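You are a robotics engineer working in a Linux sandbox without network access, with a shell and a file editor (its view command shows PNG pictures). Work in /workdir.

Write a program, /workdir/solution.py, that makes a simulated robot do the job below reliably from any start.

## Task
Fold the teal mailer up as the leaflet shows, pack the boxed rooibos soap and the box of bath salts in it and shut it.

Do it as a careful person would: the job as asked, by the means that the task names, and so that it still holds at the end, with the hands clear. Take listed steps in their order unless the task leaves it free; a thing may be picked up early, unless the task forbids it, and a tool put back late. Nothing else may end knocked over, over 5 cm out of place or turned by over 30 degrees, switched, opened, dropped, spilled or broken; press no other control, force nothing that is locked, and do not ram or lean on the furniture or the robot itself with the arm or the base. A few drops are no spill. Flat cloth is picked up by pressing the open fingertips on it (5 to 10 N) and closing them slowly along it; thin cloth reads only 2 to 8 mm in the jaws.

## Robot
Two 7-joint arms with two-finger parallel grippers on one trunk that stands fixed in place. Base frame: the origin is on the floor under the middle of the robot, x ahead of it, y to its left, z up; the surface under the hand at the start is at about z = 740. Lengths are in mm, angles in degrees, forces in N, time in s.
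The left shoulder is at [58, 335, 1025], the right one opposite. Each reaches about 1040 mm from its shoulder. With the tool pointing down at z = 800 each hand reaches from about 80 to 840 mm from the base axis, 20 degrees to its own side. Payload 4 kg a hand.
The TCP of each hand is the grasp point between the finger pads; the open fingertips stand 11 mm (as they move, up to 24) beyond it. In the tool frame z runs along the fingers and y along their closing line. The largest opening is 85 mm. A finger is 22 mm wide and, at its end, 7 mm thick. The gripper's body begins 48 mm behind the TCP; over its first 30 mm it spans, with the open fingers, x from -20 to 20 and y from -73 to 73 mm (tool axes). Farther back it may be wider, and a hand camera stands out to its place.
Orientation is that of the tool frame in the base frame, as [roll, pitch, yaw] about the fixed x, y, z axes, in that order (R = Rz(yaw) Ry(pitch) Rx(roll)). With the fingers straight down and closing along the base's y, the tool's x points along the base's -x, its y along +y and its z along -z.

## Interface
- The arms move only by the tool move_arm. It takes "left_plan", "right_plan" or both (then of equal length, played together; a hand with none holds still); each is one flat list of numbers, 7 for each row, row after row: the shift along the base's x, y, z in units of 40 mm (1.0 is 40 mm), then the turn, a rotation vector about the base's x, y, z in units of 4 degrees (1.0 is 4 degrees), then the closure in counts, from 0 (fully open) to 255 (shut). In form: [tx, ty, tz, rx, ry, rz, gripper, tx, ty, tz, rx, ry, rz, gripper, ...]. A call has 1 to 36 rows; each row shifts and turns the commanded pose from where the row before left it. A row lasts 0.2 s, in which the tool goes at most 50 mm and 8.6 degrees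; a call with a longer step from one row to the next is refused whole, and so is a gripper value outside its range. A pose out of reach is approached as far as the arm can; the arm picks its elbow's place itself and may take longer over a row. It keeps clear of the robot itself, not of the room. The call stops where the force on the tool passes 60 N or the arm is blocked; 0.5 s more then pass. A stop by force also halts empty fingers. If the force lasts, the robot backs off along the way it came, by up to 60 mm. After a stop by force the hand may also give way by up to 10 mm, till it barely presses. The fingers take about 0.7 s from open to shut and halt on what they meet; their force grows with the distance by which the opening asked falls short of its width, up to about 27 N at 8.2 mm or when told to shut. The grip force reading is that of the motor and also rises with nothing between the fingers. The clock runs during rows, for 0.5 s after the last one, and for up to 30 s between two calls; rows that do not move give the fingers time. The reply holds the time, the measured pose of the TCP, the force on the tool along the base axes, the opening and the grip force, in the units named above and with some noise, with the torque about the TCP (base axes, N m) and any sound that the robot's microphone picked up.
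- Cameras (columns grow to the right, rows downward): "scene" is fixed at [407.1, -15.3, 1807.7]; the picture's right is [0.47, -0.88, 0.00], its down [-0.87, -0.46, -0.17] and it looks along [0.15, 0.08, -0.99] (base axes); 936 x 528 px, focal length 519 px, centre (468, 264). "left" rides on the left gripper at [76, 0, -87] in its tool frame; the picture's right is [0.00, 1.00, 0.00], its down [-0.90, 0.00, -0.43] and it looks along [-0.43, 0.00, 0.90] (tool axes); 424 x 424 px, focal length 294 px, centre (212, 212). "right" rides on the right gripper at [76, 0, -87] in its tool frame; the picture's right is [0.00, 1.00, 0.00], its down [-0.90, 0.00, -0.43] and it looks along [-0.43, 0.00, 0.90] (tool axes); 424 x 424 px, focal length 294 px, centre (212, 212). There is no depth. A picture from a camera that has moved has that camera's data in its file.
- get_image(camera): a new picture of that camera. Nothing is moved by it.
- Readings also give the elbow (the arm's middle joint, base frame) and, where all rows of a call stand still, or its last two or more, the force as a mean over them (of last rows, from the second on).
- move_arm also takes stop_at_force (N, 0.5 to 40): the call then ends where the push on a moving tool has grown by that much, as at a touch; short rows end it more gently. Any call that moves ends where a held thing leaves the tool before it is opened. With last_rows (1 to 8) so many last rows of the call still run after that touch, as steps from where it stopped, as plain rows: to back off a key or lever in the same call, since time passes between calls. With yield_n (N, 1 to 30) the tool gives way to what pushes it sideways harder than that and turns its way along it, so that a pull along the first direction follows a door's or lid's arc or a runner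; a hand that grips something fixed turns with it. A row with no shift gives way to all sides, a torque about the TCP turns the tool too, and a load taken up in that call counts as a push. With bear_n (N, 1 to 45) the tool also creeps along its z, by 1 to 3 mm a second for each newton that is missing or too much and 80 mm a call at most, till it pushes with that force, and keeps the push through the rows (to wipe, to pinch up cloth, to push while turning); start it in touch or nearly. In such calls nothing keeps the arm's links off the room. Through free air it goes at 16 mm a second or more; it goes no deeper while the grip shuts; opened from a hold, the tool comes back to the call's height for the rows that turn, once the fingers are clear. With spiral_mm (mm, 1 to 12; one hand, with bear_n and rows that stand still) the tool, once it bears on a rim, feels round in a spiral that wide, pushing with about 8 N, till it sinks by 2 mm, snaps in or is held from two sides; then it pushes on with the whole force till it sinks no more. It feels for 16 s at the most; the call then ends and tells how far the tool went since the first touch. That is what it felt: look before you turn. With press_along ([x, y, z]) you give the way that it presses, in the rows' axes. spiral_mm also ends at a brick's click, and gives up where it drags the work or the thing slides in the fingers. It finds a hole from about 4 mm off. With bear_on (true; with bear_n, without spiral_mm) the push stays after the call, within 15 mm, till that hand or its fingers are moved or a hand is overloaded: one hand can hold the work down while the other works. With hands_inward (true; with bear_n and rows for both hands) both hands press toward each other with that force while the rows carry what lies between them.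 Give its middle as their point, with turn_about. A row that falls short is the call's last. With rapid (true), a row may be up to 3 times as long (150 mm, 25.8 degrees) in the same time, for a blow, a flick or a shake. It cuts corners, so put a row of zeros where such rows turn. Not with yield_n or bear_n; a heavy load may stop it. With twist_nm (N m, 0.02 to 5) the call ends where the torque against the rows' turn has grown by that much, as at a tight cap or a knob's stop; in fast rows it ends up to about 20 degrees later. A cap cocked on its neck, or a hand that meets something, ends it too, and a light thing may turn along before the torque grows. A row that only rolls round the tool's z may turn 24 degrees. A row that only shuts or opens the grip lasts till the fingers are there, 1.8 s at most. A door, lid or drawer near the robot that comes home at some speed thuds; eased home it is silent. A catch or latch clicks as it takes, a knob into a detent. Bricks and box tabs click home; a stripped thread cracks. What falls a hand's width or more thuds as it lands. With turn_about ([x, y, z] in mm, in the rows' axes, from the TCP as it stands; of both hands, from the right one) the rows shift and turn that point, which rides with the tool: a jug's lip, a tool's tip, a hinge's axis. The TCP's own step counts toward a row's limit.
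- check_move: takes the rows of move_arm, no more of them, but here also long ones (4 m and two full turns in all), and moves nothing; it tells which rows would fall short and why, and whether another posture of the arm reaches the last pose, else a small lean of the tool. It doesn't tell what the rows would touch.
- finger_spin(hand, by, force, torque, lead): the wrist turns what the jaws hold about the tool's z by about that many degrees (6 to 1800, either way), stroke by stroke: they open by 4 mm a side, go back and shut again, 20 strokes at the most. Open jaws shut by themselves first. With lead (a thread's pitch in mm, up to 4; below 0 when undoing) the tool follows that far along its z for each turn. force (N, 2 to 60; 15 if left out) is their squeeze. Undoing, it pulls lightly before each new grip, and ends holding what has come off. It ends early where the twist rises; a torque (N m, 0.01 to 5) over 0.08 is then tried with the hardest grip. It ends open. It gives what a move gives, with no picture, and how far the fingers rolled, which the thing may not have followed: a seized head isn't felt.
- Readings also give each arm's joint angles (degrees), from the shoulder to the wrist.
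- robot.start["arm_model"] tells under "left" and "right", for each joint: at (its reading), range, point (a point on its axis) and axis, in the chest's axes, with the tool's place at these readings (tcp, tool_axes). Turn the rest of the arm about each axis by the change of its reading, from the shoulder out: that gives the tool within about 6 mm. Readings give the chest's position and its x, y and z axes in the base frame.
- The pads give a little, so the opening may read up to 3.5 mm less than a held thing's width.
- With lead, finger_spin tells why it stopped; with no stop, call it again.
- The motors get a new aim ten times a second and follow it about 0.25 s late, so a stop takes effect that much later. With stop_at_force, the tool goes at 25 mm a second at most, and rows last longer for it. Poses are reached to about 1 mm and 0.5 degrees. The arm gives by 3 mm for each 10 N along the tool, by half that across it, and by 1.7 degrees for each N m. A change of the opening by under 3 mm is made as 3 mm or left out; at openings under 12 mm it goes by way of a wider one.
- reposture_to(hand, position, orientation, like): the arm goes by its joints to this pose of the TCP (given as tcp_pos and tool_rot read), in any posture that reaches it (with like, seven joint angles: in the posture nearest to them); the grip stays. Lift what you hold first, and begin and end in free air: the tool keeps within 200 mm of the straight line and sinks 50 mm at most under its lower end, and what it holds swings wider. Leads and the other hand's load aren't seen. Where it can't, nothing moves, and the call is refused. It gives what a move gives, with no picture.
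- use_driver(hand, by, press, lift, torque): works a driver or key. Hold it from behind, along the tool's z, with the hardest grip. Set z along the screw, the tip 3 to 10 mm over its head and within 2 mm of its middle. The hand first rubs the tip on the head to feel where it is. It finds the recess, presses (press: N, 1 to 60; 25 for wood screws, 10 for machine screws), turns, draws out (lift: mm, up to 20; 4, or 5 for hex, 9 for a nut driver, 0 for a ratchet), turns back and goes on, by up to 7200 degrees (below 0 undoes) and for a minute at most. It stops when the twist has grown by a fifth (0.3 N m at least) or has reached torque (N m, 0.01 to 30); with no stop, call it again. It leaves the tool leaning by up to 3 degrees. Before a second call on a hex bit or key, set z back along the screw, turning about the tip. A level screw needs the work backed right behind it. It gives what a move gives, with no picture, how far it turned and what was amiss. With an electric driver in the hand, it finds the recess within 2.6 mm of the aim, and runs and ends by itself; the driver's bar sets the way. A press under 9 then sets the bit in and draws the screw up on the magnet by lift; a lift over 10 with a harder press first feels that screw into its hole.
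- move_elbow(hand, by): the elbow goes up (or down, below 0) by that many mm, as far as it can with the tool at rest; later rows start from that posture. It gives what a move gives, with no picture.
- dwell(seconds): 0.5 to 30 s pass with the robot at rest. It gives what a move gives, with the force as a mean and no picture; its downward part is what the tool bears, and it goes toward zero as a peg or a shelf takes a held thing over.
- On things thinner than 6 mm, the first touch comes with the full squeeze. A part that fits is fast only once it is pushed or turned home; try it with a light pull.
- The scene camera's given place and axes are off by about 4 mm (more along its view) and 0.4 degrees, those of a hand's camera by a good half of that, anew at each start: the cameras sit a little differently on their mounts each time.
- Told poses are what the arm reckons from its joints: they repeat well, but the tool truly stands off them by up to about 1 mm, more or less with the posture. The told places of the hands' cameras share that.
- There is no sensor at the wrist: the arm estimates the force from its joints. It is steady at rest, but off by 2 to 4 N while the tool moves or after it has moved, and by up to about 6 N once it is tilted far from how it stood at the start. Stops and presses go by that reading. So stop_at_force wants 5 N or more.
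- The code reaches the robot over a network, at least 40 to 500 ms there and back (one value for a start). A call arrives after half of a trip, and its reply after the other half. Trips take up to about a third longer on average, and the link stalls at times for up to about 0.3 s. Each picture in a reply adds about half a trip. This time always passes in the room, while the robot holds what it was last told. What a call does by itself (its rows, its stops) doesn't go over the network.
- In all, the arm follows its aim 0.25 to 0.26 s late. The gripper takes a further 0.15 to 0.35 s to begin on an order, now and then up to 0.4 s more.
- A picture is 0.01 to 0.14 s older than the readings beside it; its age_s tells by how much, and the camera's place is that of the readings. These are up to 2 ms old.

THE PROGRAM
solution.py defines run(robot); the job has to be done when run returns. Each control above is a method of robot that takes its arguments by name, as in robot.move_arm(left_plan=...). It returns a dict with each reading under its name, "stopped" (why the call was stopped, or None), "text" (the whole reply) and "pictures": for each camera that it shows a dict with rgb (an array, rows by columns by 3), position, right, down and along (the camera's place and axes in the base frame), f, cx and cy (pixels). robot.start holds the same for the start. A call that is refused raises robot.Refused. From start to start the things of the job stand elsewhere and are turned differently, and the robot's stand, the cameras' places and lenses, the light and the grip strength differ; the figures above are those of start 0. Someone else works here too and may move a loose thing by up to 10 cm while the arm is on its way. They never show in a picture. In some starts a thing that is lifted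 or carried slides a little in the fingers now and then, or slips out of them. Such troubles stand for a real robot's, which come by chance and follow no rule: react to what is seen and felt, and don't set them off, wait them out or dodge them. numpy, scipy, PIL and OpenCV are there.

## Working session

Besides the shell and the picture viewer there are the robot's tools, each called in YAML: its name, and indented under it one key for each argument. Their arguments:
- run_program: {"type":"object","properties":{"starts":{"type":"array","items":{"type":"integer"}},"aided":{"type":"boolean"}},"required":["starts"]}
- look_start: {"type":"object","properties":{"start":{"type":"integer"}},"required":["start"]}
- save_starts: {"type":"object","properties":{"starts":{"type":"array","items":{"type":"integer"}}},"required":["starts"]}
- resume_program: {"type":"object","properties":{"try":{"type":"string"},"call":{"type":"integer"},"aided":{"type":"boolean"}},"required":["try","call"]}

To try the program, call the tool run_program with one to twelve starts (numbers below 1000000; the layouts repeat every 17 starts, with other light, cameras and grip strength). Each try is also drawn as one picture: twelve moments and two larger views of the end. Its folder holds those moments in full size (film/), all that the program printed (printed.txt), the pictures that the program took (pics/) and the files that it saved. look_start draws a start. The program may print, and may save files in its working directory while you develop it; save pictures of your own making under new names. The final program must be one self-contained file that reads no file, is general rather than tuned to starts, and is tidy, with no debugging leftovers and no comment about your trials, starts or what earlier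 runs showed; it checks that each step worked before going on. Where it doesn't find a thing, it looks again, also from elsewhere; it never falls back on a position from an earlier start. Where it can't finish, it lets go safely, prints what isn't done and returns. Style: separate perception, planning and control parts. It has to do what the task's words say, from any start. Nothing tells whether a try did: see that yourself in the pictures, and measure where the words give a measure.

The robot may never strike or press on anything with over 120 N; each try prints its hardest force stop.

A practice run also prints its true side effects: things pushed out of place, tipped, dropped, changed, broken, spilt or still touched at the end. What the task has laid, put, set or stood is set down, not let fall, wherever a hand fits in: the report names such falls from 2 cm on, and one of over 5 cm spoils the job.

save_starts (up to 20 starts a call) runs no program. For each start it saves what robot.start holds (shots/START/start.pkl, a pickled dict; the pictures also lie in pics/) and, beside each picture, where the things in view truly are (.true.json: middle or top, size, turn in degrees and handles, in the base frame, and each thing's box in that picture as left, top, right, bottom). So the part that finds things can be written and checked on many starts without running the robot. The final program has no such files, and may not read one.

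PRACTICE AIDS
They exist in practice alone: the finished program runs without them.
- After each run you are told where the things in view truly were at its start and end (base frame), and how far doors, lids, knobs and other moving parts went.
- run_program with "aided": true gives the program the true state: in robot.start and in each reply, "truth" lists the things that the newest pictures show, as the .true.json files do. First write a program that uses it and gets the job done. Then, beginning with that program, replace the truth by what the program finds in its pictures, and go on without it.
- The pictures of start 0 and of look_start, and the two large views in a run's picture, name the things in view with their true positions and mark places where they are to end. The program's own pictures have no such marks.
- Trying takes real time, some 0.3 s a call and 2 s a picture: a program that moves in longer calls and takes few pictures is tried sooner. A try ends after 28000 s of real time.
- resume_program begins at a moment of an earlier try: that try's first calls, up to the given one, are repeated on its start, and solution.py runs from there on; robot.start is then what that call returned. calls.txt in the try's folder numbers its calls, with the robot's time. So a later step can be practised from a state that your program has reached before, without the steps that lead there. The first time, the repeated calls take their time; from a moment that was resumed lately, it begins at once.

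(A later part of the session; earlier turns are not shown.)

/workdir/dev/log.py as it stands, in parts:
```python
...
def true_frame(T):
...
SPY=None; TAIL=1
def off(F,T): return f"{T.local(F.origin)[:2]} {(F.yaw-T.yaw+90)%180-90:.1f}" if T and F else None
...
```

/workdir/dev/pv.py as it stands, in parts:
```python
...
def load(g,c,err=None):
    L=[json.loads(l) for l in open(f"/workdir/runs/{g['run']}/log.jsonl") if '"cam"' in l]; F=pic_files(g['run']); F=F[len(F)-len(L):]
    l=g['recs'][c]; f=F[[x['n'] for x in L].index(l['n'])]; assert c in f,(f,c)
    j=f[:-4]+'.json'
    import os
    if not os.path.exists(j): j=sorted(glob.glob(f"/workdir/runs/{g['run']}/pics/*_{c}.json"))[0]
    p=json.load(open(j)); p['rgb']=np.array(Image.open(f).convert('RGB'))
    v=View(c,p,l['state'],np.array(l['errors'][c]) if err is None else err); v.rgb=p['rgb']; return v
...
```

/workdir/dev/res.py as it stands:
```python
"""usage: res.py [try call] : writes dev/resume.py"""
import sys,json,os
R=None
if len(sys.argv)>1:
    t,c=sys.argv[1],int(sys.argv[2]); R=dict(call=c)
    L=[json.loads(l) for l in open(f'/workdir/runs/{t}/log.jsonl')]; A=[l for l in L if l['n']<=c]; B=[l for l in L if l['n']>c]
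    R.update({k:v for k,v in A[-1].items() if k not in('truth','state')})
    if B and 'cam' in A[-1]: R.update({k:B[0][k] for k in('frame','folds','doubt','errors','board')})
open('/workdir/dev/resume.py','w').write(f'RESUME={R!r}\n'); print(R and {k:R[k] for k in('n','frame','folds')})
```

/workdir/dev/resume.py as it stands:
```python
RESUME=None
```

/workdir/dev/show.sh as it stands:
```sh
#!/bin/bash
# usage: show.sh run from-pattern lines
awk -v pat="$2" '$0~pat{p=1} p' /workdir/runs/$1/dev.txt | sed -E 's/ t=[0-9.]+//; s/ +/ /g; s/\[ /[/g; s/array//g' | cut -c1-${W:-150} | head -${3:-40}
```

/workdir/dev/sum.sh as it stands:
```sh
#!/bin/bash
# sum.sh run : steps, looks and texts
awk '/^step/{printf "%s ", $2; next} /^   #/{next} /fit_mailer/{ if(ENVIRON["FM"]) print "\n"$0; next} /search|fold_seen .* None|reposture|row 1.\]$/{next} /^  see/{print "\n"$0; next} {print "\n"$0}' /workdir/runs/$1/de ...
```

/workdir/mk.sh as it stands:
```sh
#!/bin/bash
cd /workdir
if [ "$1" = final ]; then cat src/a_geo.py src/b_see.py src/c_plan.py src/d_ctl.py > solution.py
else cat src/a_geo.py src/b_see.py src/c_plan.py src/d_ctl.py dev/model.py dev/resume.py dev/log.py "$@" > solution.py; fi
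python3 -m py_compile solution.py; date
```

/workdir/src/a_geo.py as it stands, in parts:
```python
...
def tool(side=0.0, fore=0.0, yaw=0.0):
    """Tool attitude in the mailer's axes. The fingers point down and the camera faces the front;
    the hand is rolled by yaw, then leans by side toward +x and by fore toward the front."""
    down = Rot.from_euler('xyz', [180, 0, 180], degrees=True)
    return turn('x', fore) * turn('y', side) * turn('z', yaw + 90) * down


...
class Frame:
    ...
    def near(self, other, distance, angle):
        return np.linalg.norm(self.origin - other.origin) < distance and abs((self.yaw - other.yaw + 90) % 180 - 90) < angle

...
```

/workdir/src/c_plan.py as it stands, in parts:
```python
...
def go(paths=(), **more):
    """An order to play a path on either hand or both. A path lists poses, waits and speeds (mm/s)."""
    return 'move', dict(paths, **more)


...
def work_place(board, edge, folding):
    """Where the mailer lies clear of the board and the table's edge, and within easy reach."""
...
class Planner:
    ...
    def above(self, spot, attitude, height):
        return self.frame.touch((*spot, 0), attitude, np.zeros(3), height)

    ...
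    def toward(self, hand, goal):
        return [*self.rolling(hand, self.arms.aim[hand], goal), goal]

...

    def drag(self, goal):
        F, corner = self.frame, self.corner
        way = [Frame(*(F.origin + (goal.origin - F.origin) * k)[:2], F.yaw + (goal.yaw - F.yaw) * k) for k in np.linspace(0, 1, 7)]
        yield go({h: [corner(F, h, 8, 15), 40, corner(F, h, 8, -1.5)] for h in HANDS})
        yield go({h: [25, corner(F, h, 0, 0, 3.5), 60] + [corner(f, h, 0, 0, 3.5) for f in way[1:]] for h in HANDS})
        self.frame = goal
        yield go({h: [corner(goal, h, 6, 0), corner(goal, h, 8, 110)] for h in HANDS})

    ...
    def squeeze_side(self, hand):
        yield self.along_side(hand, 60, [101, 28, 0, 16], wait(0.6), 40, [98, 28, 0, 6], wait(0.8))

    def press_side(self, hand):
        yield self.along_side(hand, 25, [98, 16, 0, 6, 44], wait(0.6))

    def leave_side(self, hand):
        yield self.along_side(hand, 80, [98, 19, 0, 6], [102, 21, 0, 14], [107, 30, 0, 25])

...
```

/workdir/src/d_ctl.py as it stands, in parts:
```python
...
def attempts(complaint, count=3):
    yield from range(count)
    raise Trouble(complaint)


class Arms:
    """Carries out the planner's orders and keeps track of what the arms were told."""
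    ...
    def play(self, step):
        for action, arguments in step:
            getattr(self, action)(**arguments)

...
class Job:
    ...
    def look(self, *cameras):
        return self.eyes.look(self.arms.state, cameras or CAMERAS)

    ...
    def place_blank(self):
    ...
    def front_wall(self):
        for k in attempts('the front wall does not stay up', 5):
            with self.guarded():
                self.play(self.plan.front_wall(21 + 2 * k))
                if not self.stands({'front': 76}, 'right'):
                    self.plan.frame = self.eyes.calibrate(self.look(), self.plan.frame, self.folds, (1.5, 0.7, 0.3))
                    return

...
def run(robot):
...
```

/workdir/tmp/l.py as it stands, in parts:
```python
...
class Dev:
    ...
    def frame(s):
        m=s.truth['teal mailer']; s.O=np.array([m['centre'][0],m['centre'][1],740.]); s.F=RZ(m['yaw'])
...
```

```bash
cd /workdir && for r in runs/06[1-3]_* runs/058* runs/055*; do [ -f $r/dev.txt ] && echo "$r hover=$(grep -c 'step hover' $r/dev.txt) over=$(grep -c 'step over_carton' $r/dev.txt) $(grep fit_mailer $r/dev.txt | sed -E 's/.*moved //; s/ [0-9.]+s$//' | tr -s ' ' | awk -F'[][]' '{split($2,a," "); if (a[1]*a[1]+a[2]*a[2]>144) printf "(%d:%s) ", NR,$2}')"; done; grep -h -i -E 'moved|someone' runs/0[56]*/printed.txt | head
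```

```text
runs/061_start2 hover=1 over=2 (11: 1.9 17. ) 
runs/061_start4 hover=1 over=2 
runs/062_start103 hover=0 over=3 
runs/062_start121 hover=0 over=2 
runs/063_start173 hover=1 over=0 
runs/063_start176 hover=1 over=0 
runs/063_start177 hover=1 over=0 
runs/063_start178 hover=1 over=3 
runs/063_start179 hover=1 over=2 
runs/063_start181 hover=1 over=0 
runs/058_start0 hover=1 over=0 
runs/058_start2 hover=1 over=0 
runs/058_start4 hover=1 over=0 
runs/058_start5 hover=1 over=0 
runs/058_start6 hover=1 over=0 
runs/058_start7 hover=1 over=0 
   fit_mailer ['s', 'r', 'l'] was [0.6 2.7] 1.3 now [1.7 2. ] 0.2 share 1.00 moved [ 1.2 -0.7] -1.0 0.2s
   fit_mailer ['s', 'l', 'r'] was [0.6 2.7] 1.3 now [-1.8 -1.3] 0.4 share 1.00 moved [-2.5 -3.9] -0.9 0.2s
   fit_mailer ['s', 'l', 'r'] was [-3.2  2.4] -0.2 now [-2.5 -1.1] 0.4 share 1.00 moved [ 0.8 -3.5] 0.6 0.2s
   fit_mailer ['s', 'l', 'r'] was [ 0.8 -0.6] -0.2 now [-0.1 -0.8] 0.1 share 1.00 moved [-0.9 -0.3] 0.3 0.2s
   fit_mailer ['s', 'l'] was [-0.7 -1.2] 0.3 now [1.3 0.9] 0.3 share 1.00 moved [2.  2.1] 0.0 0.2s
   fit_mailer ['s', 'l'] was [1.5 0.8] 0.2 now [-0.2 -3.6] 0.3 share 1.00 moved [-1.8 -4.4] 0.1 0.2s
   fit_mailer ['s', 'l'] was [-0.2 -3.6] 0.4 now [ 0.9 -0.9] 0.5 share 0.98 moved [1.1 2.7] 0.1 0.3s
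   fit_mailer ['s', 'r'] was [ 0.5 -1. ] 0.5 now [ 1.5 -0.1] 0.5 share 1.00 moved [1.  0.9] 0.0 0.3s
   fit_mailer ['s', 'r'] was [1.5 0. ] 0.4 now [-0.4 -0.2] 0.4 share 0.98 moved [-1.9 -0.2] -0.1 0.4s
   fit_mailer ['s', 'l', 'r'] was [-1.3 -4.1] -0.4 now [2.7 0.7] 0.6 share 0.94 moved [4.  4.8] 1.0 0.7s
```

```bash
cd /workdir && python3 - <<'EOF'
def sub(path, a, b):
    s=open(path).read(); assert s.count(a)==1,(path,a,s.count(a))
    open(path,'w').write(s.replace(a,b))
P='src/c_plan.py'; C='src/d_ctl.py'
sub(P,"""    def drag(self, goal):""","""    def turn_to_hover(self):
        yield go(left=self.toward('left', self.above((-120, 10), tool(yaw=90), 110)))

    def drag(self, goal):""")
sub(C,"""        for k in attempts('the front wall does not stay up', 5):
""","""        for k in attempts('the front wall does not stay up', 5):
            if not self.plan.frame.near(work_place(self.board, self.edge, True), 25, 6):
                self.play(self.plan.turn_to_hover())
                self.place_blank()
""")
EOF
./mk.sh; python3 dev/fake.py 3 6 7| tail -20
```

```text
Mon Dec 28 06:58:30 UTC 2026
  !! roll_side right short 0 margin J4=7 [  -9   81  -69  128  160   55 -135]
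  !! roll_side left short 0 margin J4=12 [ -5  49 -34 131 -43 -49  35]
  !! clear_hands left short 0 margin J4=8 [-48  24 -37 127 -21  -6  40]
The mailer is folded, packed and shut.
3 time 363
  !! roll_side right short 0 margin J4=7 [  -9   81  -69  128  160   55 -135]
  !! roll_side left short 0 margin J4=12 [ -5  49 -34 131 -43 -49  35]
  !! clear_hands left short 0 margin J4=8 [-48  24 -37 127 -21  -6  40]
The mailer is folded, packed and shut.
6 time 362
  !! roll_side right short 0 margin J4=7 [  -9   81  -69  128  160   55 -135]
  !! roll_side left short 0 margin J4=12 [ -5  49 -34 131 -43 -49  35]
  !! clear_hands left short 0 margin J4=8 [-48  24 -37 127 -21  -6  40]
The mailer is folded, packed and shut.
7 time 364
```

run_program:
  starts: [176,177]
  aided: true

```text
start 176: the program ran to its end; ended at 442 s after 175 calls; force stops 0; side effects: none; picture: runs/071_start176/film.png
truly, at the start (base frame, mm): teal mailer middle [470.0, 162.0, 741.0], turned -113.0 degrees; boxed rooibos soap middle [379.0, -235.0, 757.0], turned -96.0 degrees; teal mailer inside top [474.0, 160.0, 743.0], turned -113.0 degrees; box of bath salts middle [471.0, -246.0, 757.0], turned -96.0 degrees; teal mailer left outer wall middle [522.0, 281.0, 741.0], turned to -0.0 degrees (shut 90.0, open 0.0); teal mailer left wall top middle [536.0, 313.0, 741.0], turned to 0.0 degrees (shut 90.0, open 0.0); teal mailer left front ear middle [437.0, 308.0, 741.0], turned to -0.0 degrees (shut 90.0, open 0.0); teal mailer left back ear middle [600.0, 238.0, 741.0], turned to 0.0 degrees (shut 90.0, open 0.0); teal mailer front wall middle [387.0, 198.0, 741.0], turned to 0.0 degrees (shut 90.0, open 0.0); teal mailer back wall middle [554.0, 126.0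, 741.0], turned to -0.0 degrees (shut 90.0, open 0.0); teal mailer left inner wall middle [549.0, 345.0, 741.0], turned to 0.0 degrees (shut 90.0, open 0.0); toiletries board middle [425.0, -240.0, 744.0], turned -96.0 degrees; teal mailer left lid wing middle [679.0, 192.0, 741.0], turned to 0.0 degrees (shut 90.0, open 0.0); teal mailer lid middle [635.0, 91.0, 741.0], turned to -0.0 degrees (shut 90.0, open 0.0); teal mailer right outer wall middle [419.0, 43.0, 741.0], turned to -0.0 degrees (shut 90.0, open 0.0); teal mailer right front ear middle [340.0, 86.0, 741.0], turned to -0.0 degrees (shut 90.0, open 0.0)
truly, at the end (base frame, mm): teal mailer middle [552.0, 135.0, 741.0], turned -90.0 degrees; teal mailer right wall top middle [552.0, 39.0, 805.0], turned to 89.6 degrees (shut 90.0, open 0.0); teal mailer left wall top middle [551.0, 230.0, 805.0], turned to 90.4 degrees (shut 90.0, open 0.0); teal mailer right outer wall middle [552.0, 36.0, 773.0], turned to 89.6 degrees (shut 90.0, open 0.0); teal mailer right lid wing middle [552.0, 48.0, 781.0], turned to 90.8 degrees (shut 90.0, open 0.0); teal mailer left outer wall middle [551.0, 233.0, 773.0], turned to 89.6 degrees (shut 90.0, open 0.0); teal mailer left inner wall middle [551.0, 226.0, 773.0], turned to 89.0 degrees (shut 90.0, open 0.0); teal mailer back wall middle [610.0, 135.0, 773.0], turned to 91.1 degrees (shut 90.0, open 0.0); teal mailer lid middle [552.0, 135.0, 804.0], turned to 89.4 degrees (shut 90.0, open 0.0); teal mailer tuck flap middle [495.0, 134.0, 775.0], turned to 90.2 degrees (shut 90.0, open 0.0); teal mailer front wall middle [492.0, 134.0, 773.0], turned to 89.2 degrees (shut 90.0, open 0.0); toiletries board middle [425.0, -240.0, 744.0], turned -96.0 degrees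; mailer leaflet middle [945.0, 103.0, 873.0], turned -86.0 degrees; small orange t-shirt middle [862.0, 546.0, 773.0], its own corners (two of the hem, then the upper outer ends) [[797.0, 540.0, 741.0], [845.0, 544.0, 741.0], [895.0, 446.0, 741.0], [808.0, 619.0, 741.0]], the middle of its top edge [942.0, 533.0, 742.0], 19% lying open
truly, parts that move: teal mailer left outer wall turns from 90 (shut) to 0 (open) degrees: -0 at the start, -0.2 to 90.5 on the way, 89.6 at the end; teal mailer left wall top turns from 90 (shut) to 0 (open) degrees: 0 at the start, -1.5 to 91.8 on the way, 90.4 at the end; teal mailer left front ear turns from 90 (shut) to 0 (open) degrees: -0 at the start, -3.2 to 146.8 on the way, 89.5 at the end; teal mailer left back ear turns from 90 (shut) to 0 (open) degrees: 0 at the start, -1.3 to 149.8 on the way, 89.5 at the end; teal mailer front wall turns from 90 (shut) to 0 (open) degrees: 0 at the start, 0 to 136.7 on the way, 89.2 at the end; teal mailer back wall turns from 90 (shut) to 0 (open) degrees: -0 at the start, -0 to 134.9 on the way, 91.1 at the end; teal mailer left inner wall turns from 90 (shut) to 0 (open) degrees: 0 at the start, 0 to 127.6 on the way, 89 at the end; teal mailer left lid wing turns from 90 (shut) to 0 (open) degrees: 0 at the start, -0.5 to 159.7 on the way, 91.5 at the end
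The mailer is folded, packed and shut.

start 177: the program ran to its end; ended at 495 s after 173 calls; force stops 0; side effects: none; picture: runs/071_start177/film.png
truly, at the start (base frame, mm): teal mailer middle [527.0, 126.0, 741.0], turned -60.0 degrees; boxed rooibos soap middle [575.0, -298.0, 757.0], turned 67.0 degrees; teal mailer inside top [531.0, 128.0, 743.0], turned -60.0 degrees; box of bath salts middle [490.0, -263.0, 757.0], turned 67.0 degrees; teal mailer left outer wall middle [462.0, 238.0, 741.0], turned to -0.0 degrees (shut 90.0, open 0.0); teal mailer left back ear middle [543.0, 275.0, 741.0], turned to 0.0 degrees (shut 90.0, open 0.0); teal mailer left wall top middle [444.0, 268.0, 741.0], turned to 0.0 degrees (shut 90.0, open 0.0); teal mailer left inner wall middle [427.0, 298.0, 741.0], turned to 0.0 degrees (shut 90.0, open 0.0); teal mailer left front ear middle [389.0, 186.0, 741.0], turned to -0.0 degrees (shut 90.0, open 0.0); teal mailer back wall middle [606.0, 171.0, 741.0], turned to -0.0 degrees (shut 90.0, open 0.0); teal mailer front wall middle [449.0, 80.0, 741.0], turned to 0.0 degrees (shut 90.0, open 0.0); teal mailer left lid wing middle [627.0, 312.0, 741.0], turned to 0.0 degrees (shut 90.0, open 0.0); toiletries board middle [532.0, -280.0, 744.0], turned 67.0 degrees; teal mailer lid middle [682.0, 216.0, 741.0], turned to -0.0 degrees (shut 90.0, open 0.0); teal mailer right outer wall middle [593.0, 13.0, 741.0], turned to -0.0 degrees (shut 90.0, open 0.0); teal mailer right back ear middle [665.0, 66.0, 741.0], turned to 0.0 degrees (shut 90.0, open 0.0)
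truly, at the end (base frame, mm): teal mailer middle [555.0, 129.0, 741.0], turned -90.0 degrees; teal mailer right wall top middle [555.0, 34.0, 805.0], turned to 84.1 degrees (shut 90.0, open 0.0); teal mailer left wall top middle [554.0, 225.0, 805.0], turned to 89.3 degrees (shut 90.0, open 0.0); teal mailer right outer wall middle [555.0, 31.0, 773.0], turned to 89.6 degrees (shut 90.0, open 0.0); teal mailer right lid wing middle [555.0, 44.0, 780.0], turned to 92.8 degrees (shut 90.0, open 0.0); teal mailer left outer wall middle [554.0, 228.0, 773.0], turned to 89.6 degrees (shut 90.0, open 0.0); teal mailer left lid wing middle [554.0, 216.0, 780.0], turned to 90.1 degrees (shut 90.0, open 0.0); teal mailer left inner wall middle [554.0, 221.0, 774.0], turned to 90.1 degrees (shut 90.0, open 0.0); teal mailer back wall middle [613.0, 130.0, 773.0], turned to 91.2 degrees (shut 90.0, open 0.0); teal mailer lid middle [555.0, 129.0, 803.0], turned to 89.8 degrees (shut 90.0, open 0.0); teal mailer tuck flap middle [498.0, 129.0, 774.0], turned to 89.8 degrees (shut 90.0, open 0.0); teal mailer front wall middle [495.0, 129.0, 773.0], turned to 89.2 degrees (shut 90.0, open 0.0); toiletries board middle [532.0, -280.0, 744.0], turned 67.0 degrees; mailer leaflet middle [937.0, -3.0, 873.0], turned -91.0 degrees; small orange t-shirt middle [862.0, 446.0, 773.0], its own corners (two of the hem, then the upper outer ends) [[797.0, 440.0, 741.0], [845.0, 443.0, 741.0], [895.0, 346.0, 741.0], [808.0, 519.0, 741.0]], the middle of its top edge [942.0, 433.0, 742.0], 19% lying open
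truly, parts that move: teal mailer left outer wall turns from 90 (shut) to 0 (open) degrees: -0 at the start, -0.1 to 90.5 on the way, 89.6 at the end; teal mailer left back ear turns from 90 (shut) to 0 (open) degrees: 0 at the start, -1.4 to 146.1 on the way, 89.5 at the end; teal mailer left wall top turns from 90 (shut) to 0 (open) degrees: 0 at the start, -1.7 to 90.1 on the way, 89.3 at the end; teal mailer left inner wall turns from 90 (shut) to 0 (open) degrees: 0 at the start, 0 to 130.5 on the way, 90.1 at the end; teal mailer left front ear turns from 90 (shut) to 0 (open) degrees: -0 at the start, -2.3 to 145.7 on the way, 89.5 at the end; teal mailer back wall turns from 90 (shut) to 0 (open) degrees: -0 at the start, -0 to 134.5 on the way, 91.2 at the end; teal mailer front wall turns from 90 (shut) to 0 (open) degrees: 0 at the start, 0 to 136.1 on the way, 89.2 at the end; teal mailer left lid wing turns from 90 (shut) to 0 (open) degrees: 0 at the start, -1 to 157.1 on the way, 90.1 at the end
The mailer is folded, packed and shut.
```

```bash
cd /workdir; dev/sum.sh 071_start176 | grep -v -E 'find_carton|find_board|fit_carton' | cut -c1-170; echo; dev/sum.sh 071_start177 | grep -v -E 'find_carton|find_board|fit_carton' | cut -c1-170
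```

```text
unwind unwind 
hover 
 see #4 []
drag 
 see #10 []
front_wall 
 see #19 fw=78 []
 see #22 fw=78 []
raise_lid back_wall 
 see #35 bw=73 fw=78 []
ear ear 
 see #41 bw=65 fw=73 lbe=85 lfe=84 []
swap ear ear 
 see #51 bw=67 fw=73 lbe=85 lfe=84 rbe=82 rfe=82 []
crease_side pinch_side raise_side 
 see #61 bw=67 fw=73 lbe=85 lfe=84 rbe=82 rfe=82 riw=38 row=43 []
clamp_ears roll_side 
 TXT 66 ['stopped in row 7 (right hand): the held thing left the tool; the commanded pose is now the measured one']
squeeze_side press_side 
 TXT 70 ['heard: click, click']
leave_side slide 
 see #78 bw=89 fw=91 lbe=85 lfe=84 lid=-5 []
pinch_front leave_front hold crease_side pinch_side raise_side 
 see #95 bw=89 fw=90 lbe=85 lfe=85 liw=41 low=42 lid=-5 row=90 []
roll_side 
 TXT 98 ['stopped in row 9 (left hand): the held thing left the tool; the commanded pose is now the measured one']
squeeze_side press_side 
 TXT 101 ['heard: click, click']
leave_side clear_hands look_down 
 see #107 bw=89 fw=90 lbe=90 lfe=90 liw=89 low=90 lwt=91 lid=-5 [('soap', ([360.5, -175.7, 17. ]), -7, 0), ('salts', ([372.4, -83.8, 17. ]), -7, 0)]
over_carton 
 see #109 bw=89 fw=90 lbe=90 lfe=90 liw=89 low=90 lwt=91 lid=-5 [('soap', ([360.5, -175.7, 17. ]), -7, 0), ('salts', ([372.4, -83.8, 17. ]), -7, 0)]
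feel_down 
 TXT 111 ["stopped in row 12 (right hand): the force on the tool changed by as much as was asked; the commanded pose now lies on the row's line, as far along as the tool 
grasp 
 see #113 bw=89 fw=90 lbe=90 lfe=90 liw=89 low=90 lwt=91 lid=-5 [('soap', ([360.5, -175.7, 18. ]), -8, 0), ('salts', ([372.4, -83.8, 17. ]), -7, 0)]
 fit_held [-0.7 0. -0. ] share 1.00 true (([0.3, 0.6, -0.4]), 0) 0.1s
bring 
 see #117 bw=89 fw=90 lwt=91 lid=-5 rbe=90 rfe=90 riw=89 row=90 rwt=90 [('soap', ([205. , -23.1, 49. ]), 89, 0), ('salts', ([372.4, -83.8, 17. ]), -7, 0)]
over_mailer 
 see #119 bw=89 fw=90 lfe=90 liw=89 low=90 lwt=91 lid=-5 riw=89 row=90 rwt=90 [('soap', ([-29.7, 4.3, 86. ]), 90, 4), ('salts', ([372.4, -83.8, 17. ]), -7, 0)]
 fit_held [0.6 0.3 -0.4] share 1.00 true (([0.9, 0. , -1. ]), 4) 0.0s
lower 
 TXT 120 ["stopped in row 28 (right hand): the force on the tool changed by as much as was asked; the commanded pose now lies on the row's line, as far along as the tool 
back_out leave_mailer look_down 
 see #126 liw=89 low=90 lwt=91 lid=-5 rfe=90 riw=90 row=90 rwt=90 [('soap', ([-29.7, 4.3, 12. ]), 90, 0), ('salts', ([372.4, -83.8, 17. ]), -7, 0)]
over_carton 
 see #128 liw=89 low=90 lwt=91 rbe=90 rfe=90 riw=90 row=90 rwt=90 [('soap', ([-29.7, 4.3, 12. ]), 90, 0), ('salts', ([372.4, -83.8, 17. ]), -7, 0)]
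feel_down 
 TXT 130 ["stopped in row 12 (right hand): the force on the tool changed by as much as was asked; the commanded pose now lies on the row's line, as far along as the tool 
grasp 
 see #132 liw=89 low=90 lwt=91 rbe=90 rfe=90 riw=90 row=90 rwt=90 [('soap', ([-29.7, 4.3, 12. ]), 90, 0), ('salts', ([371.4, -86.8, 17. ]), -7, 0)]
 fit_held [0.3 0.4 -0.7] share 1.00 true (([-0.2, 0.1, 1.7]), 0) 0.1s
bring 
 see #136 bw=89 fw=90 lwt=91 lid=-5 rbe=90 rfe=90 riw=90 row=90 rwt=90 [('soap', ([-29.7, 4.3, 12. ]), 90, 0), ('salts', ([205. , -25.1, 48. ]), 89, 0)]
over_mailer 
 see #138 bw=89 fw=90 liw=89 lwt=91 lid=-5 rbe=90 rfe=90 riw=90 row=90 rwt=90 [('soap', ([-29.7, 4.3, 12. ]), 90, 0), ('salts', ([31.3, 2.6, 86. ]), 90, 4)]
 fit_held [0.8 1.5 -2.2] share 0.64 true (([0.7, 0.5, 2. ]), 4) 0.1s
lower 
 TXT 139 ["stopped in row 28 (right hand): the force on the tool changed by as much as was asked; the commanded pose now lies on the row's line, as far along as the tool 
back_out leave_mailer 
 see #146 bw=89 fw=90 lid=-5 rbe=90 rfe=90 riw=90 row=90 rwt=90 [('soap', ([-35.7, 5.3, 12. ]), 90, 0), ('salts', ([32.3, 3.6, 12. ]), 90, 0)]
pinch_front leave_front turn_to_tuck pinch_tuck bend_tuck wing 
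 see #159 bw=90 fw=90 liw=89 llw=92 low=90 lwt=90 lid=-6 riw=90 row=90 rwt=90 tf=53 [('soap', ([-33.3, 5.9, 12. ]), 90, 0), ('salts', ([34.7, 3.2, 12. ]), 90, 0)]
pinch_tuck pass_tuck wing 
 see #166 bw=90 fw=90 liw=89 llw=92 low=90 lwt=90 lid=-6 riw=90 rlw=91 row=90 rwt=90 tf=52 [('soap', ([-34.3, 4.9, 12. ]), 90, 0), ('salts', ([34.7, 2.2, 12. ]), 89, 0)]
shut_lid 
 see #175 bw=91 fw=89 liw=89 low=90 lwt=90 lid=89 rlw=91 row=90 rwt=90 tf=90 []
The mailer is folded, packed and shut.

unwind unwind 
hover 
 see #4 []
drag 
 see #10 []
front_wall 
 see #19 fw=78 []
 see #22 fw=78 []
raise_lid back_wall 
 see #35 bw=73 fw=78 []
ear ear 
 see #41 bw=66 fw=73 lbe=84 lfe=84 []
swap ear ear 
 see #51 bw=67 fw=70 lbe=84 lfe=84 rbe=83 rfe=86 []
crease_side pinch_side raise_side 
 see #61 bw=67 fw=70 lbe=84 lfe=84 rbe=83 rfe=86 riw=40 row=43 []
clamp_ears roll_side squeeze_side press_side squeeze_side press_side 
 TXT 71 ['heard: click, click']
leave_side slide 
 see #78 bw=87 fw=88 lbe=83 lfe=83 lid=-5 []
pinch_front leave_front hold crease_side pinch_side raise_side 
 see #95 bw=88 fw=89 lbe=84 lfe=85 liw=40 low=43 lid=-5 row=90 rwt=84 []
roll_side squeeze_side press_side 
 TXT 100 ['heard: click, click']
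leave_side clear_hands look_down 
 see #105 lbe=90 lfe=90 liw=90 low=90 lwt=90 lid=-5 rwt=84 [('soap', ([425.2, 12.9, 17. ]), 156, 0), ('salts', ([389.4, -71.8, 17. ]), 156, 0)]
over_carton 
 see #107 lbe=90 lfe=90 liw=90 low=90 lwt=90 lid=-5 row=90 rwt=84 [('soap', ([425.2, 12.9, 17. ]), 156, 0), ('salts', ([389.4, -71.8, 17. ]), 156, 0)]
feel_down 
 TXT 109 ["stopped in row 12 (right hand): the force on the tool changed by as much as was asked; the commanded pose now lies on the row's line, as far along as the tool 
grasp 
 see #111 lbe=90 lfe=90 liw=90 low=90 lwt=90 lid=-5 row=90 rwt=84 [('soap', ([425.2, 11.9, 18. ]), 156, 0), ('salts', ([389.4, -71.8, 17. ]), 156, 0)]
 fit_held [-0.4 0.2 0.7] share 1.00 true (([0.8, -0.2, -0.2]), 0) 0.1s
bring 
 see #115 bw=89 fw=89 lwt=90 lid=-5 rbe=90 rfe=90 riw=95 row=90 rwt=84 [('soap', ([204.8, -23.1, 49. ]), -90, 0), ('salts', ([389.4, -71.8, 17. ]), 156, 0)]
over_mailer 
 see #117 bw=89 fw=89 lfe=90 liw=90 low=90 lwt=90 lid=-5 riw=95 row=90 rwt=84 [('soap', ([-29.9, 4. , 87. ]), -90, 4), ('salts', ([389.4, -71.8, 17. ]), 156, 0)]
 fit_held [-0.1 0.3 -0.7] share 1.00 true (([0.9, -0.7, -0.7]), 4) 0.1s
lower 
 TXT 118 ["stopped in row 28 (right hand): the force on the tool changed by as much as was asked; the commanded pose now lies on the row's line, as far along as the tool 
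back_out leave_mailer look_down 
 see #124 liw=90 low=90 lwt=90 lid=-5 rfe=90 row=90 rwt=84 [('soap', ([-30.9, 5. , 12. ]), -90, 0), ('salts', ([389.4, -71.8, 17. ]), 156, 0)]
over_carton 
 see #126 liw=90 low=90 lwt=90 rbe=90 rfe=90 riw=95 row=90 rwt=84 [('soap', ([-30.9, 5. , 12. ]), -90, 0), ('salts', ([389.4, -71.8, 17. ]), 156, 0)]
feel_down 
 TXT 128 ["stopped in row 12 (right hand): the force on the tool changed by as much as was asked; the commanded pose now lies on the row's line, as far along as the tool 
grasp 
 see #130 liw=90 low=90 lwt=90 rbe=90 rfe=90 riw=95 row=90 rwt=84 [('soap', ([-30.9, 5. , 12. ]), -90, 0), ('salts', ([388.4, -71.8, 17. ]), 156, 0)]
 fit_held [0.7 -1.4 -0.3] share 1.00 true (([0.8, -0.1, -0.5]), 0) 0.1s
bring 
 see #134 bw=89 fw=89 lid=-5 rbe=90 rfe=90 riw=95 row=90 rwt=84 [('soap', ([-30.9, 5. , 12. ]), -90, 0), ('salts', ([204.8, -23.1, 49. ]), -90, 0)]
over_mailer 
 see #136 bw=89 fw=89 liw=90 lwt=90 lid=-5 rbe=90 rfe=90 riw=95 row=90 rwt=84 [('soap', ([-30.9, 5. , 12. ]), -90, 0), ('salts', ([32.1, 4.4, 86. ]), -90, 4)]
 fit_held [-1. 0.3 -1.9] share 1.00 true (([0.5, 0.2, -0.6]), 4) 0.0s
lower 
 TXT 137 ["stopped in row 28 (right hand): the force on the tool changed by as much as was asked; the commanded pose now lies on the row's line, as far along as the tool 
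back_out leave_mailer 
 see #144 bw=89 fw=89 lid=-5 rbe=90 rfe=90 riw=95 row=90 rwt=84 [('soap', ([-32.9, 5. , 12. ]), -91, 0), ('salts', ([32.1, 4.4, 12. ]), -91, 0)]
pinch_front leave_front turn_to_tuck pinch_tuck bend_tuck wing 
 see #157 bw=90 fw=90 liw=90 llw=90 low=90 lwt=89 lid=-6 riw=95 row=90 rwt=84 tf=53 [('soap', ([-29.9, 4.2, 12. ]), -90, 0), ('salts', ([35.1, 3.7, 12. ]), -90, 0)]
pinch_tuck pass_tuck wing 
 see #164 bw=90 fw=90 liw=90 llw=90 low=90 lwt=89 lid=-8 riw=95 rlw=93 row=90 rwt=84 tf=54 [('soap', ([-29.9, 3.2, 12. ]), -91, 0), ('salts', ([35.1, 2.7, 12. ]), -91, 0)
shut_lid 
 see #173 bw=91 fw=89 liw=90 llw=90 low=90 lwt=89 lid=90 rlw=93 row=90 rwt=84 tf=90 []
The mailer is folded, packed and shut.
```

```bash
cd /workdir && W=170 dev/show.sh 071_start177 'step clamp_ears' 22;  W=170 dev/show.sh 071_start176 'step clamp_ears' 18; for r in runs/061* runs/063_start17[89] runs/059* runs/060*; do echo $r $(grep '  see' $r/dev.txt | grep -o -E '(r|l)wt=[0-9]+' | sort | uniq -c | tr -s ' ' | tr '\n' ' '); done
```

```text
step clamp_ears #61
 #62 l [-98.7 -0.2 69.5] e [0.4 -0.2 0.2] F [1.2 -0.2 1.7] w 69.1 [33 36 40 113 -33 44 -64]
 #63 l [-98.8 -1. 48. ] e [0.1 0.9 3. ] F [1.1 1.5 7.7] w 16.1 [32 37 39 114 -34 41 -62]
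step roll_side #63
 #64 r [107.8 5. 71.6] e [1.2 -1.8 0.9] F [0.8 0.9 -0.7] w 80.0 [-9 85 -73 129 158 58 -130]
 #65 r [79. 15.8 61.7] e [0.3 -2.8 1. ] F [1.4 -1.8 0.1] w 47.1 [11 74 -73 118 132 74 -133]
 #66 r [90.2 24.1 39.3] e [-2.6 -1.1 11.1] F [-4.1 -1.7 12.6] w 17.7 [28 73 -68 98 110 89 -128]
 #67 l [-98.6 -0. 58. ] e [0.4 0. 0. ] F [0.2 0. -1.1] w 15.2 [33 36 40 113 -33 43 -63]
step squeeze_side #67
 #68 r [95.7 23.4 30.7] e [0.6 -1.7 2.7] F [-0.8 -1.7 4. ] w 10.8 [28 74 -67 99 110 89 -128]
step press_side #68
 #69 r [96.1 22.7 19.5] e [-4.1 2.4 32.9] F [2.6 -1. 47.4] w 9.6 [28 75 -66 100 112 89 -131]
step squeeze_side #69
 #70 r [95.8 22.6 28.2] e [0.7 -2.4 0.3] F [-1.2 -1.4 -1.8] w 9.6 [28 73 -67 99 109 89 -128]
step press_side #70
 #71 r [96.1 22.2 17.8] e [-4.1 2.1 31.2] F [3.7 -1.8 44.8] w 9.6 [28 75 -66 100 111 89 -131]
 TXT 71 ['heard: click, click']
step leave_side #71
 #72 r [94.8 22.4 30.9] e [0.2 -2.5 0.9] F [-1.2 -0.6 -2.9] w 24.8 [28 73 -67 98 109 89 -128]
step slide #72
 #73 l [-138.8 -20. 100.2] e [1.2 0. 0.2] F [0.6 0.1 1.4] w 0.0 [31 29 44 114 -27 47 -62]
 #73 r [96. 22.5 32.8] e [0.9 -2.6 1. ] F [-1.3 -0.5 -2.3] w 9.6 [28 73 -67 99 109 89 -128]
step clamp_ears #61
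 #62 l [-99.7 -0.3 68.7] e [-0.7 -0.3 -0.6] F [0.5 0.2 -1. ] w 69.2 [33 35 40 113 -33 44 -63]
 #63 l [-99.7 -0.1 48.6] e [-0.7 1.7 3.5] F [-0.4 0.8 8.5] w 16.4 [32 37 39 114 -35 42 -62]
step roll_side #63
 #64 r [106.1 7.7 72.6] e [-0.7 0.9 1.8] F [-1.1 -1.2 2.1] w 80.4 [5 60 -42 128 1 -48 3]
 #65 r [77.7 18.9 62.7] e [-0.8 0.2 2.2] F [-2. -2.3 2.3] w 45.6 [36 46 -23 119 -38 -37 6]
 #66 r [88.6 23.9 40.4] e [-4.3 -0.9 12.4] F [-2.7 -3. 1.6] w 21.2 [61 49 -3 99 -104 -38 52]
 TXT 66 ['stopped in row 7 (right hand): the held thing left the tool; the commanded pose is now the measured one']
 #67 l [-98.6 -0.6 49. ] e [0.4 1.2 3.9] F [-2. 0.8 9.6] w 17.2 [32 37 39 114 -35 42 -62]
 #67 r [90.3 25.6 33.8] e [-2.6 0.5 5.7] F [-1.6 -4. 9. ] w 17.6 [62 50 -2 100 -102 -38 49]
 #68 l [-98.1 -0. 57.1] e [0.9 -0. -0.9] F [-1.1 1.5 -0.6] w 16.0 [33 36 40 113 -33 43 -63]
step squeeze_side #68
 #69 r [94.6 25.1 29.2] e [-0.4 -0. 1.2] F [-1.8 -1.9 2.2] w 10.8 [62 50 -2 100 -101 -37 49]
step press_side #69
 #70 r [95.5 24.1 16.2] e [-3.8 5.7 29.6] F [5. -3. 50.8] w 9.6 [62 51 -1 101 -99 -36 45]
 TXT 70 ['heard: click, click']
step leave_side #70
 #71 r [94.2 25.2 29.4] e [-0.4 0.2 -0.7] F [-2.5 -1.1 -1.3] w 25.2 [62 50 -2 100 -102 -38 49]
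runs/061_start2 10 lwt=93 3 rwt=88 9 rwt=89
runs/061_start4 9 lwt=92 3 rwt=88 11 rwt=89
runs/063_start178 18 lwt=90 3 rwt=86 12 rwt=87
runs/063_start179 11 lwt=91 1 rwt=84 10 rwt=85
runs/059_start4
runs/060_start0 3 lwt=93 5 rwt=91
runs/060_start5 5 lwt=92 7 rwt=89
```

```bash
cd /workdir && cat > dev/x6.py <<'EOF'
def custom(job, stages):
    def t():
        A=job.arms; F=job.plan.frame; P=job.plan
        def see():
            v=job.look('scene'); T=SPY.truth
            print('true',off(true_frame(T),F), ' '.join(f"{n[12:]}={t['now']:.1f}" for n,t in sorted(T.items()) if 'now' in t and n.startswith('teal') and abs(t['now'])>1.5))
        see()
        for k in range(3):
            job.play(P.squeeze_side('right')); see()
            job.play(P.press_side('right') ); see()
        job.play(P.leave_side('right') ); see()
    return [('t',t)]
Arms.let_go=lambda s:None
EOF
python3 dev/res.py 071_start177 67; ./mk.sh dev/x6.py; python3 -c "
import pickle
s=pickle.load(open('shots/0/start.pkl','rb')); print(s['arm_model']['right']['range'])"
```

```text
{'n': 67, 'frame': [465.0798453196577, 192.07245715500346, -90.28823812856982], 'folds': {'front': 73, 'back': 67, 'lid': 0, 'left back ear': 84, 'left front ear': 84, 'right back ear': 84, 'right front ear': 84, 'right inner': 39, 'right outer': 42}}
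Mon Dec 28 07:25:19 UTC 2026
[[-175.0, 175.0], [-126.0, 126.0], [-175.0, 175.0], [2.0, 145.0], [-175.0, 175.0], [-117.0, 117.0], [-175.0, 175.0]]
```

resume_program:
  try: "071_start177"
  call: 67
  aided: true

```text
start 177: the program ran to its end; ended at 228 s after 15 calls; force stops 0; side effects: none; picture: runs/072_start177/film.png
truly, at the start (base frame, mm): teal mailer middle [527.0, 126.0, 741.0], turned -60.0 degrees; boxed rooibos soap middle [575.0, -298.0, 757.0], turned 67.0 degrees; teal mailer inside top [531.0, 128.0, 743.0], turned -60.0 degrees; box of bath salts middle [490.0, -263.0, 757.0], turned 67.0 degrees; teal mailer left outer wall middle [462.0, 238.0, 741.0], turned to -0.0 degrees (shut 90.0, open 0.0); teal mailer left back ear middle [543.0, 275.0, 741.0], turned to 0.0 degrees (shut 90.0, open 0.0); teal mailer left wall top middle [444.0, 268.0, 741.0], turned to 0.0 degrees (shut 90.0, open 0.0); teal mailer left inner wall middle [427.0, 298.0, 741.0], turned to 0.0 degrees (shut 90.0, open 0.0); teal mailer left front ear middle [389.0, 186.0, 741.0], turned to -0.0 degrees (shut 90.0, open 0.0); teal mailer back wall middle [606.0, 171.0, 741.0], turned to -0.0 degrees (shut 90.0, open 0.0); teal mailer front wall middle [449.0, 80.0, 741.0], turned to 0.0 degrees (shut 90.0, open 0.0); teal mailer left lid wing middle [627.0, 312.0, 741.0], turned to 0.0 degrees (shut 90.0, open 0.0); toiletries board middle [532.0, -280.0, 744.0], turned 67.0 degrees; teal mailer lid middle [682.0, 216.0, 741.0], turned to -0.0 degrees (shut 90.0, open 0.0); teal mailer right outer wall middle [593.0, 13.0, 741.0], turned to -0.0 degrees (shut 90.0, open 0.0); teal mailer right back ear middle [665.0, 66.0, 741.0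], turned to 0.0 degrees (shut 90.0, open 0.0)
truly, at the end (base frame, mm): teal mailer middle [472.0, 191.0, 741.0], turned -91.0 degrees; boxed rooibos soap middle [575.0, -298.0, 757.0], turned 67.0 degrees; teal mailer inside top [476.0, 190.0, 743.0], turned -91.0 degrees; box of bath salts middle [490.0, -263.0, 757.0], turned 67.0 degrees; teal mailer right wall top middle [471.0, 95.0, 804.0], turned to 93.1 degrees (shut 90.0, open 0.0); teal mailer right inner wall middle [471.0, 99.0, 773.0], turned to 86.2 degrees (shut 90.0, open 0.0); teal mailer right outer wall middle [471.0, 92.0, 773.0], turned to 89.6 degrees (shut 90.0, open 0.0); teal mailer right front ear middle [439.0, 96.0, 771.0], turned to 89.5 degrees (shut 90.0, open 0.0); teal mailer right back ear middle [503.0, 95.0, 771.0], turned to 89.5 degrees (shut 90.0, open 0.0); teal mailer left front ear middle [441.0, 289.0, 771.0], turned to 83.0 degrees (shut 90.0, open 0.0); teal mailer left back ear middle [506.0, 288.0, 771.0], turned to 82.6 degrees (shut 90.0, open 0.0); teal mailer left lid wing middle [537.0, 300.0, 862.0], turned to -1.0 degrees (shut 90.0, open 0.0); teal mailer left outer wall middle [474.0, 320.0, 742.0], turned to 0.5 degrees (shut 90.0, open 0.0); teal mailer right lid wing middle [534.0, 79.0, 862.0], turned to -1.1 degrees (shut 90.0, open 0.0); teal mailer left wall top middle [474.0, 355.0, 742.0], turned to 0.1 degrees (shut 90.0, open 0.0); teal mailer front wall middle [414.0, 191.0, 773.0], turned to 90.9 degrees (shut 90.0, open 0.0)
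truly, parts that move: teal mailer left outer wall turns from 90 (shut) to 0 (open) degrees: -0 at the start, -0.1 to 2 on the way, 0.5 at the end; teal mailer left back ear turns from 90 (shut) to 0 (open) degrees: 0 at the start, -1.4 to 146.1 on the way, 82.6 at the end; teal mailer left wall top turns from 90 (shut) to 0 (open) degrees: 0 at the start, 0 to 0.1 on the way, 0.1 at the end; teal mailer left inner wall turns from 90 (shut) to 0 (open) degrees: 0 at the start, 0 to 0 on the way, -0 at the end; teal mailer left front ear turns from 90 (shut) to 0 (open) degrees: -0 at the start, -2.3 to 145.7 on the way, 83 at the end; teal mailer back wall turns from 90 (shut) to 0 (open) degrees: -0 at the start, -0 to 134.5 on the way, 90.8 at the end; teal mailer front wall turns from 90 (shut) to 0 (open) degrees: 0 at the start, 0 to 136.1 on the way, 90.9 at the end; teal mailer left lid wing turns from 90 (shut) to 0 (open) degrees: 0 at the start, -1 to 1.5 on the way, -1 at the end
The mailer is folded, packed and shut.
```

```bash
cd /workdir && grep -v '  see' runs/072_start177/dev.txt | cut -c1-200
```

```text
true [-0.   3.2] 2.2 back wall=91.5 left back ear=82.8 left front ear=83.3 right back ear=90.1 right front ear=90.1 right inner wall=129.9 right outer wall=90.5 right wall top=36.3
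step squeeze_side #68
   #69 t=205.9 r [96.2 23.5 30.2] e [ 1.  -1.6  2.3] F [ 0.5 -1.5  2.1] w 10.5 [  28   74  -67   99  109   89 -128]
true [1.8 5. ] 0.8 back wall=91.4 left back ear=82.8 left front ear=83.3 right back ear=90.1 right front ear=90.1 right inner wall=123.9 right outer wall=90.5 right wall top=53.7
step press_side #70
   #71 t=209.6 r [96.  22.4 17. ] e [-4.3  2.4 30.5] F [ 2.2 -0.1 44.7] w 9.6 [  28   75  -67   99  111   89 -130]
  TXT 71 ['heard: click, click']
true [0.4 6.9] -0.3 back wall=90.9 left back ear=82.8 left front ear=83.2 right back ear=89.6 right front ear=89.6 right inner wall=88.7 right outer wall=89.9 right wall top=91.8
step squeeze_side #72
   #73 t=213.4 r [95.2 22.7 28.5] e [ 0.2 -2.4  0.5] F [ 0.4 -0.5 -2.2] w 9.6 [  28   73  -67   99  110   89 -129]
true [-0.   5.6] 0.1 back wall=90.9 left back ear=82.8 left front ear=83.2 right back ear=89.5 right front ear=89.5 right inner wall=89.1 right outer wall=89.6 right wall top=91.3
step press_side #74
   #75 t=217.1 r [95.3 21.5 17.2] e [-4.8  1.4 30.6] F [ 1.7  0.  44.5] w 9.6 [  28   75  -66  100  112   89 -131]
true [-0.   5.7] 0.0 back wall=90.8 left back ear=82.7 left front ear=83.1 right back ear=89.6 right front ear=89.6 right inner wall=87.5 right outer wall=90.0 right wall top=93.0
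step squeeze_side #76
   #77 t=220.9 r [95.5 22.7 28.8] e [ 0.4 -2.3  0.9] F [ 0.3 -0.7 -1.7] w 9.6 [  28   74  -67   99  110   89 -128]
true [0.3 6.2] -0.2 back wall=90.8 left back ear=82.7 left front ear=83.1 right back ear=89.5 right front ear=89.5 right inner wall=88.0 right outer wall=89.6 right wall top=92.4
step press_side #78
   #79 t=224.6 r [95.6 21.5 16.7] e [-4.5  1.5 30.2] F [ 0.2 -0.2 43.5] w 9.6 [  28   75  -66  100  112   89 -131]
true [0.4 6. ] -0.4 front wall=90.9 left back ear=82.6 left front ear=83.0 right back ear=89.5 right front ear=89.5 right inner wall=86.5 right outer wall=89.6 right wall top=93.9
step leave_side #80
   #81 t=227.5 r [95.1 22.  30.9] e [ 0.5 -3.   0.9] F [-0.9 -1.  -2.5] w 24.8 [  28   74  -67   99  109   89 -128]
true [1.6 7. ] -0.4 front wall=90.9 left back ear=82.6 left front ear=83.0 right back ear=89.5 right front ear=89.5 right inner wall=86.2 right outer wall=89.6 right wall top=93.1
The mailer is folded, packed and shut.
```

```bash
cd /workdir && python3 dev/res.py; ./mk.sh; cat > dev/brief.sh <<'EOF'
#!/bin/bash
# brief.sh run... : steps, angles and unusual texts
for r in "$@"; do echo "== $r"; W=400 /workdir/dev/sum.sh $r | grep -v -E 'find_board|fit_carton|find_carton .* err \[|as much as was asked|left the tool' | sed -E "s/ \[\]$//; s/^ see #[0-9]+ .*\[\('soap.*//; s/^ fit_held (\[[^]]*\]) share ([0-9.]+) true \(\((\[[^]]*\]).*/held \1 \2 \3/; s/ TXT [0-9]+ \['heard: click, click'\]/CLICK/; s/ see (#[0-9]+)/\1/" | tr '\n' ' ' | tr -s ' ' | fold -w 3000; echo; done
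EOF
chmod +x dev/brief.sh; dev/brief.sh 071_start177
```

```text
None
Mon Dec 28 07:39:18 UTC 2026
== 071_start177
unwind unwind hover #4 drag #10 front_wall #19 fw=78 #22 fw=78 raise_lid back_wall #35 bw=73 fw=78 ear ear #41 bw=66 fw=73 lbe=84 lfe=84 swap ear ear #51 bw=67 fw=70 lbe=84 lfe=84 rbe=83 rfe=86 crease_side pinch_side raise_side #61 bw=67 fw=70 lbe=84 lfe=84 rbe=83 rfe=86 riw=40 row=43 clamp_ears roll_side squeeze_side press_side squeeze_side press_side CLICK leave_side slide #78 bw=87 fw=88 lbe=83 lfe=83 lid=-5 pinch_front leave_front hold crease_side pinch_side raise_side #95 bw=88 fw=89 lbe=84 lfe=85 liw=40 low=43 lid=-5 row=90 rwt=84 roll_side squeeze_side press_side CLICK leave_side clear_hands look_down over_carton feel_down grasp held [-0.4 0.2 0.7] 1.00 [0.8, -0.2, -0.2] bring over_mailer held [-0.1 0.3 -0.7] 1.00 [0.9, -0.7, -0.7] lower back_out leave_mailer look_down over_carton feel_down grasp held [0.7 -1.4 -0.3] 1.00 [0.8, -0.1, -0.5] bring over_mailer held [-1. 0.3 -1.9] 1.00 [0.5, 0.2, -0.6] lower back_out leave_mailer pinch_front leave_front turn_to_tuck pinch_tuck bend_tuck wing pinch_tuck pass_tuck wing shut_lid #173 bw=91 fw=89 liw=90 llw=90 low=90 lwt=89 lid=90 rlw=93 row=90 rwt=84 tf=90 The mailer is folded, packed and shut. 
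```

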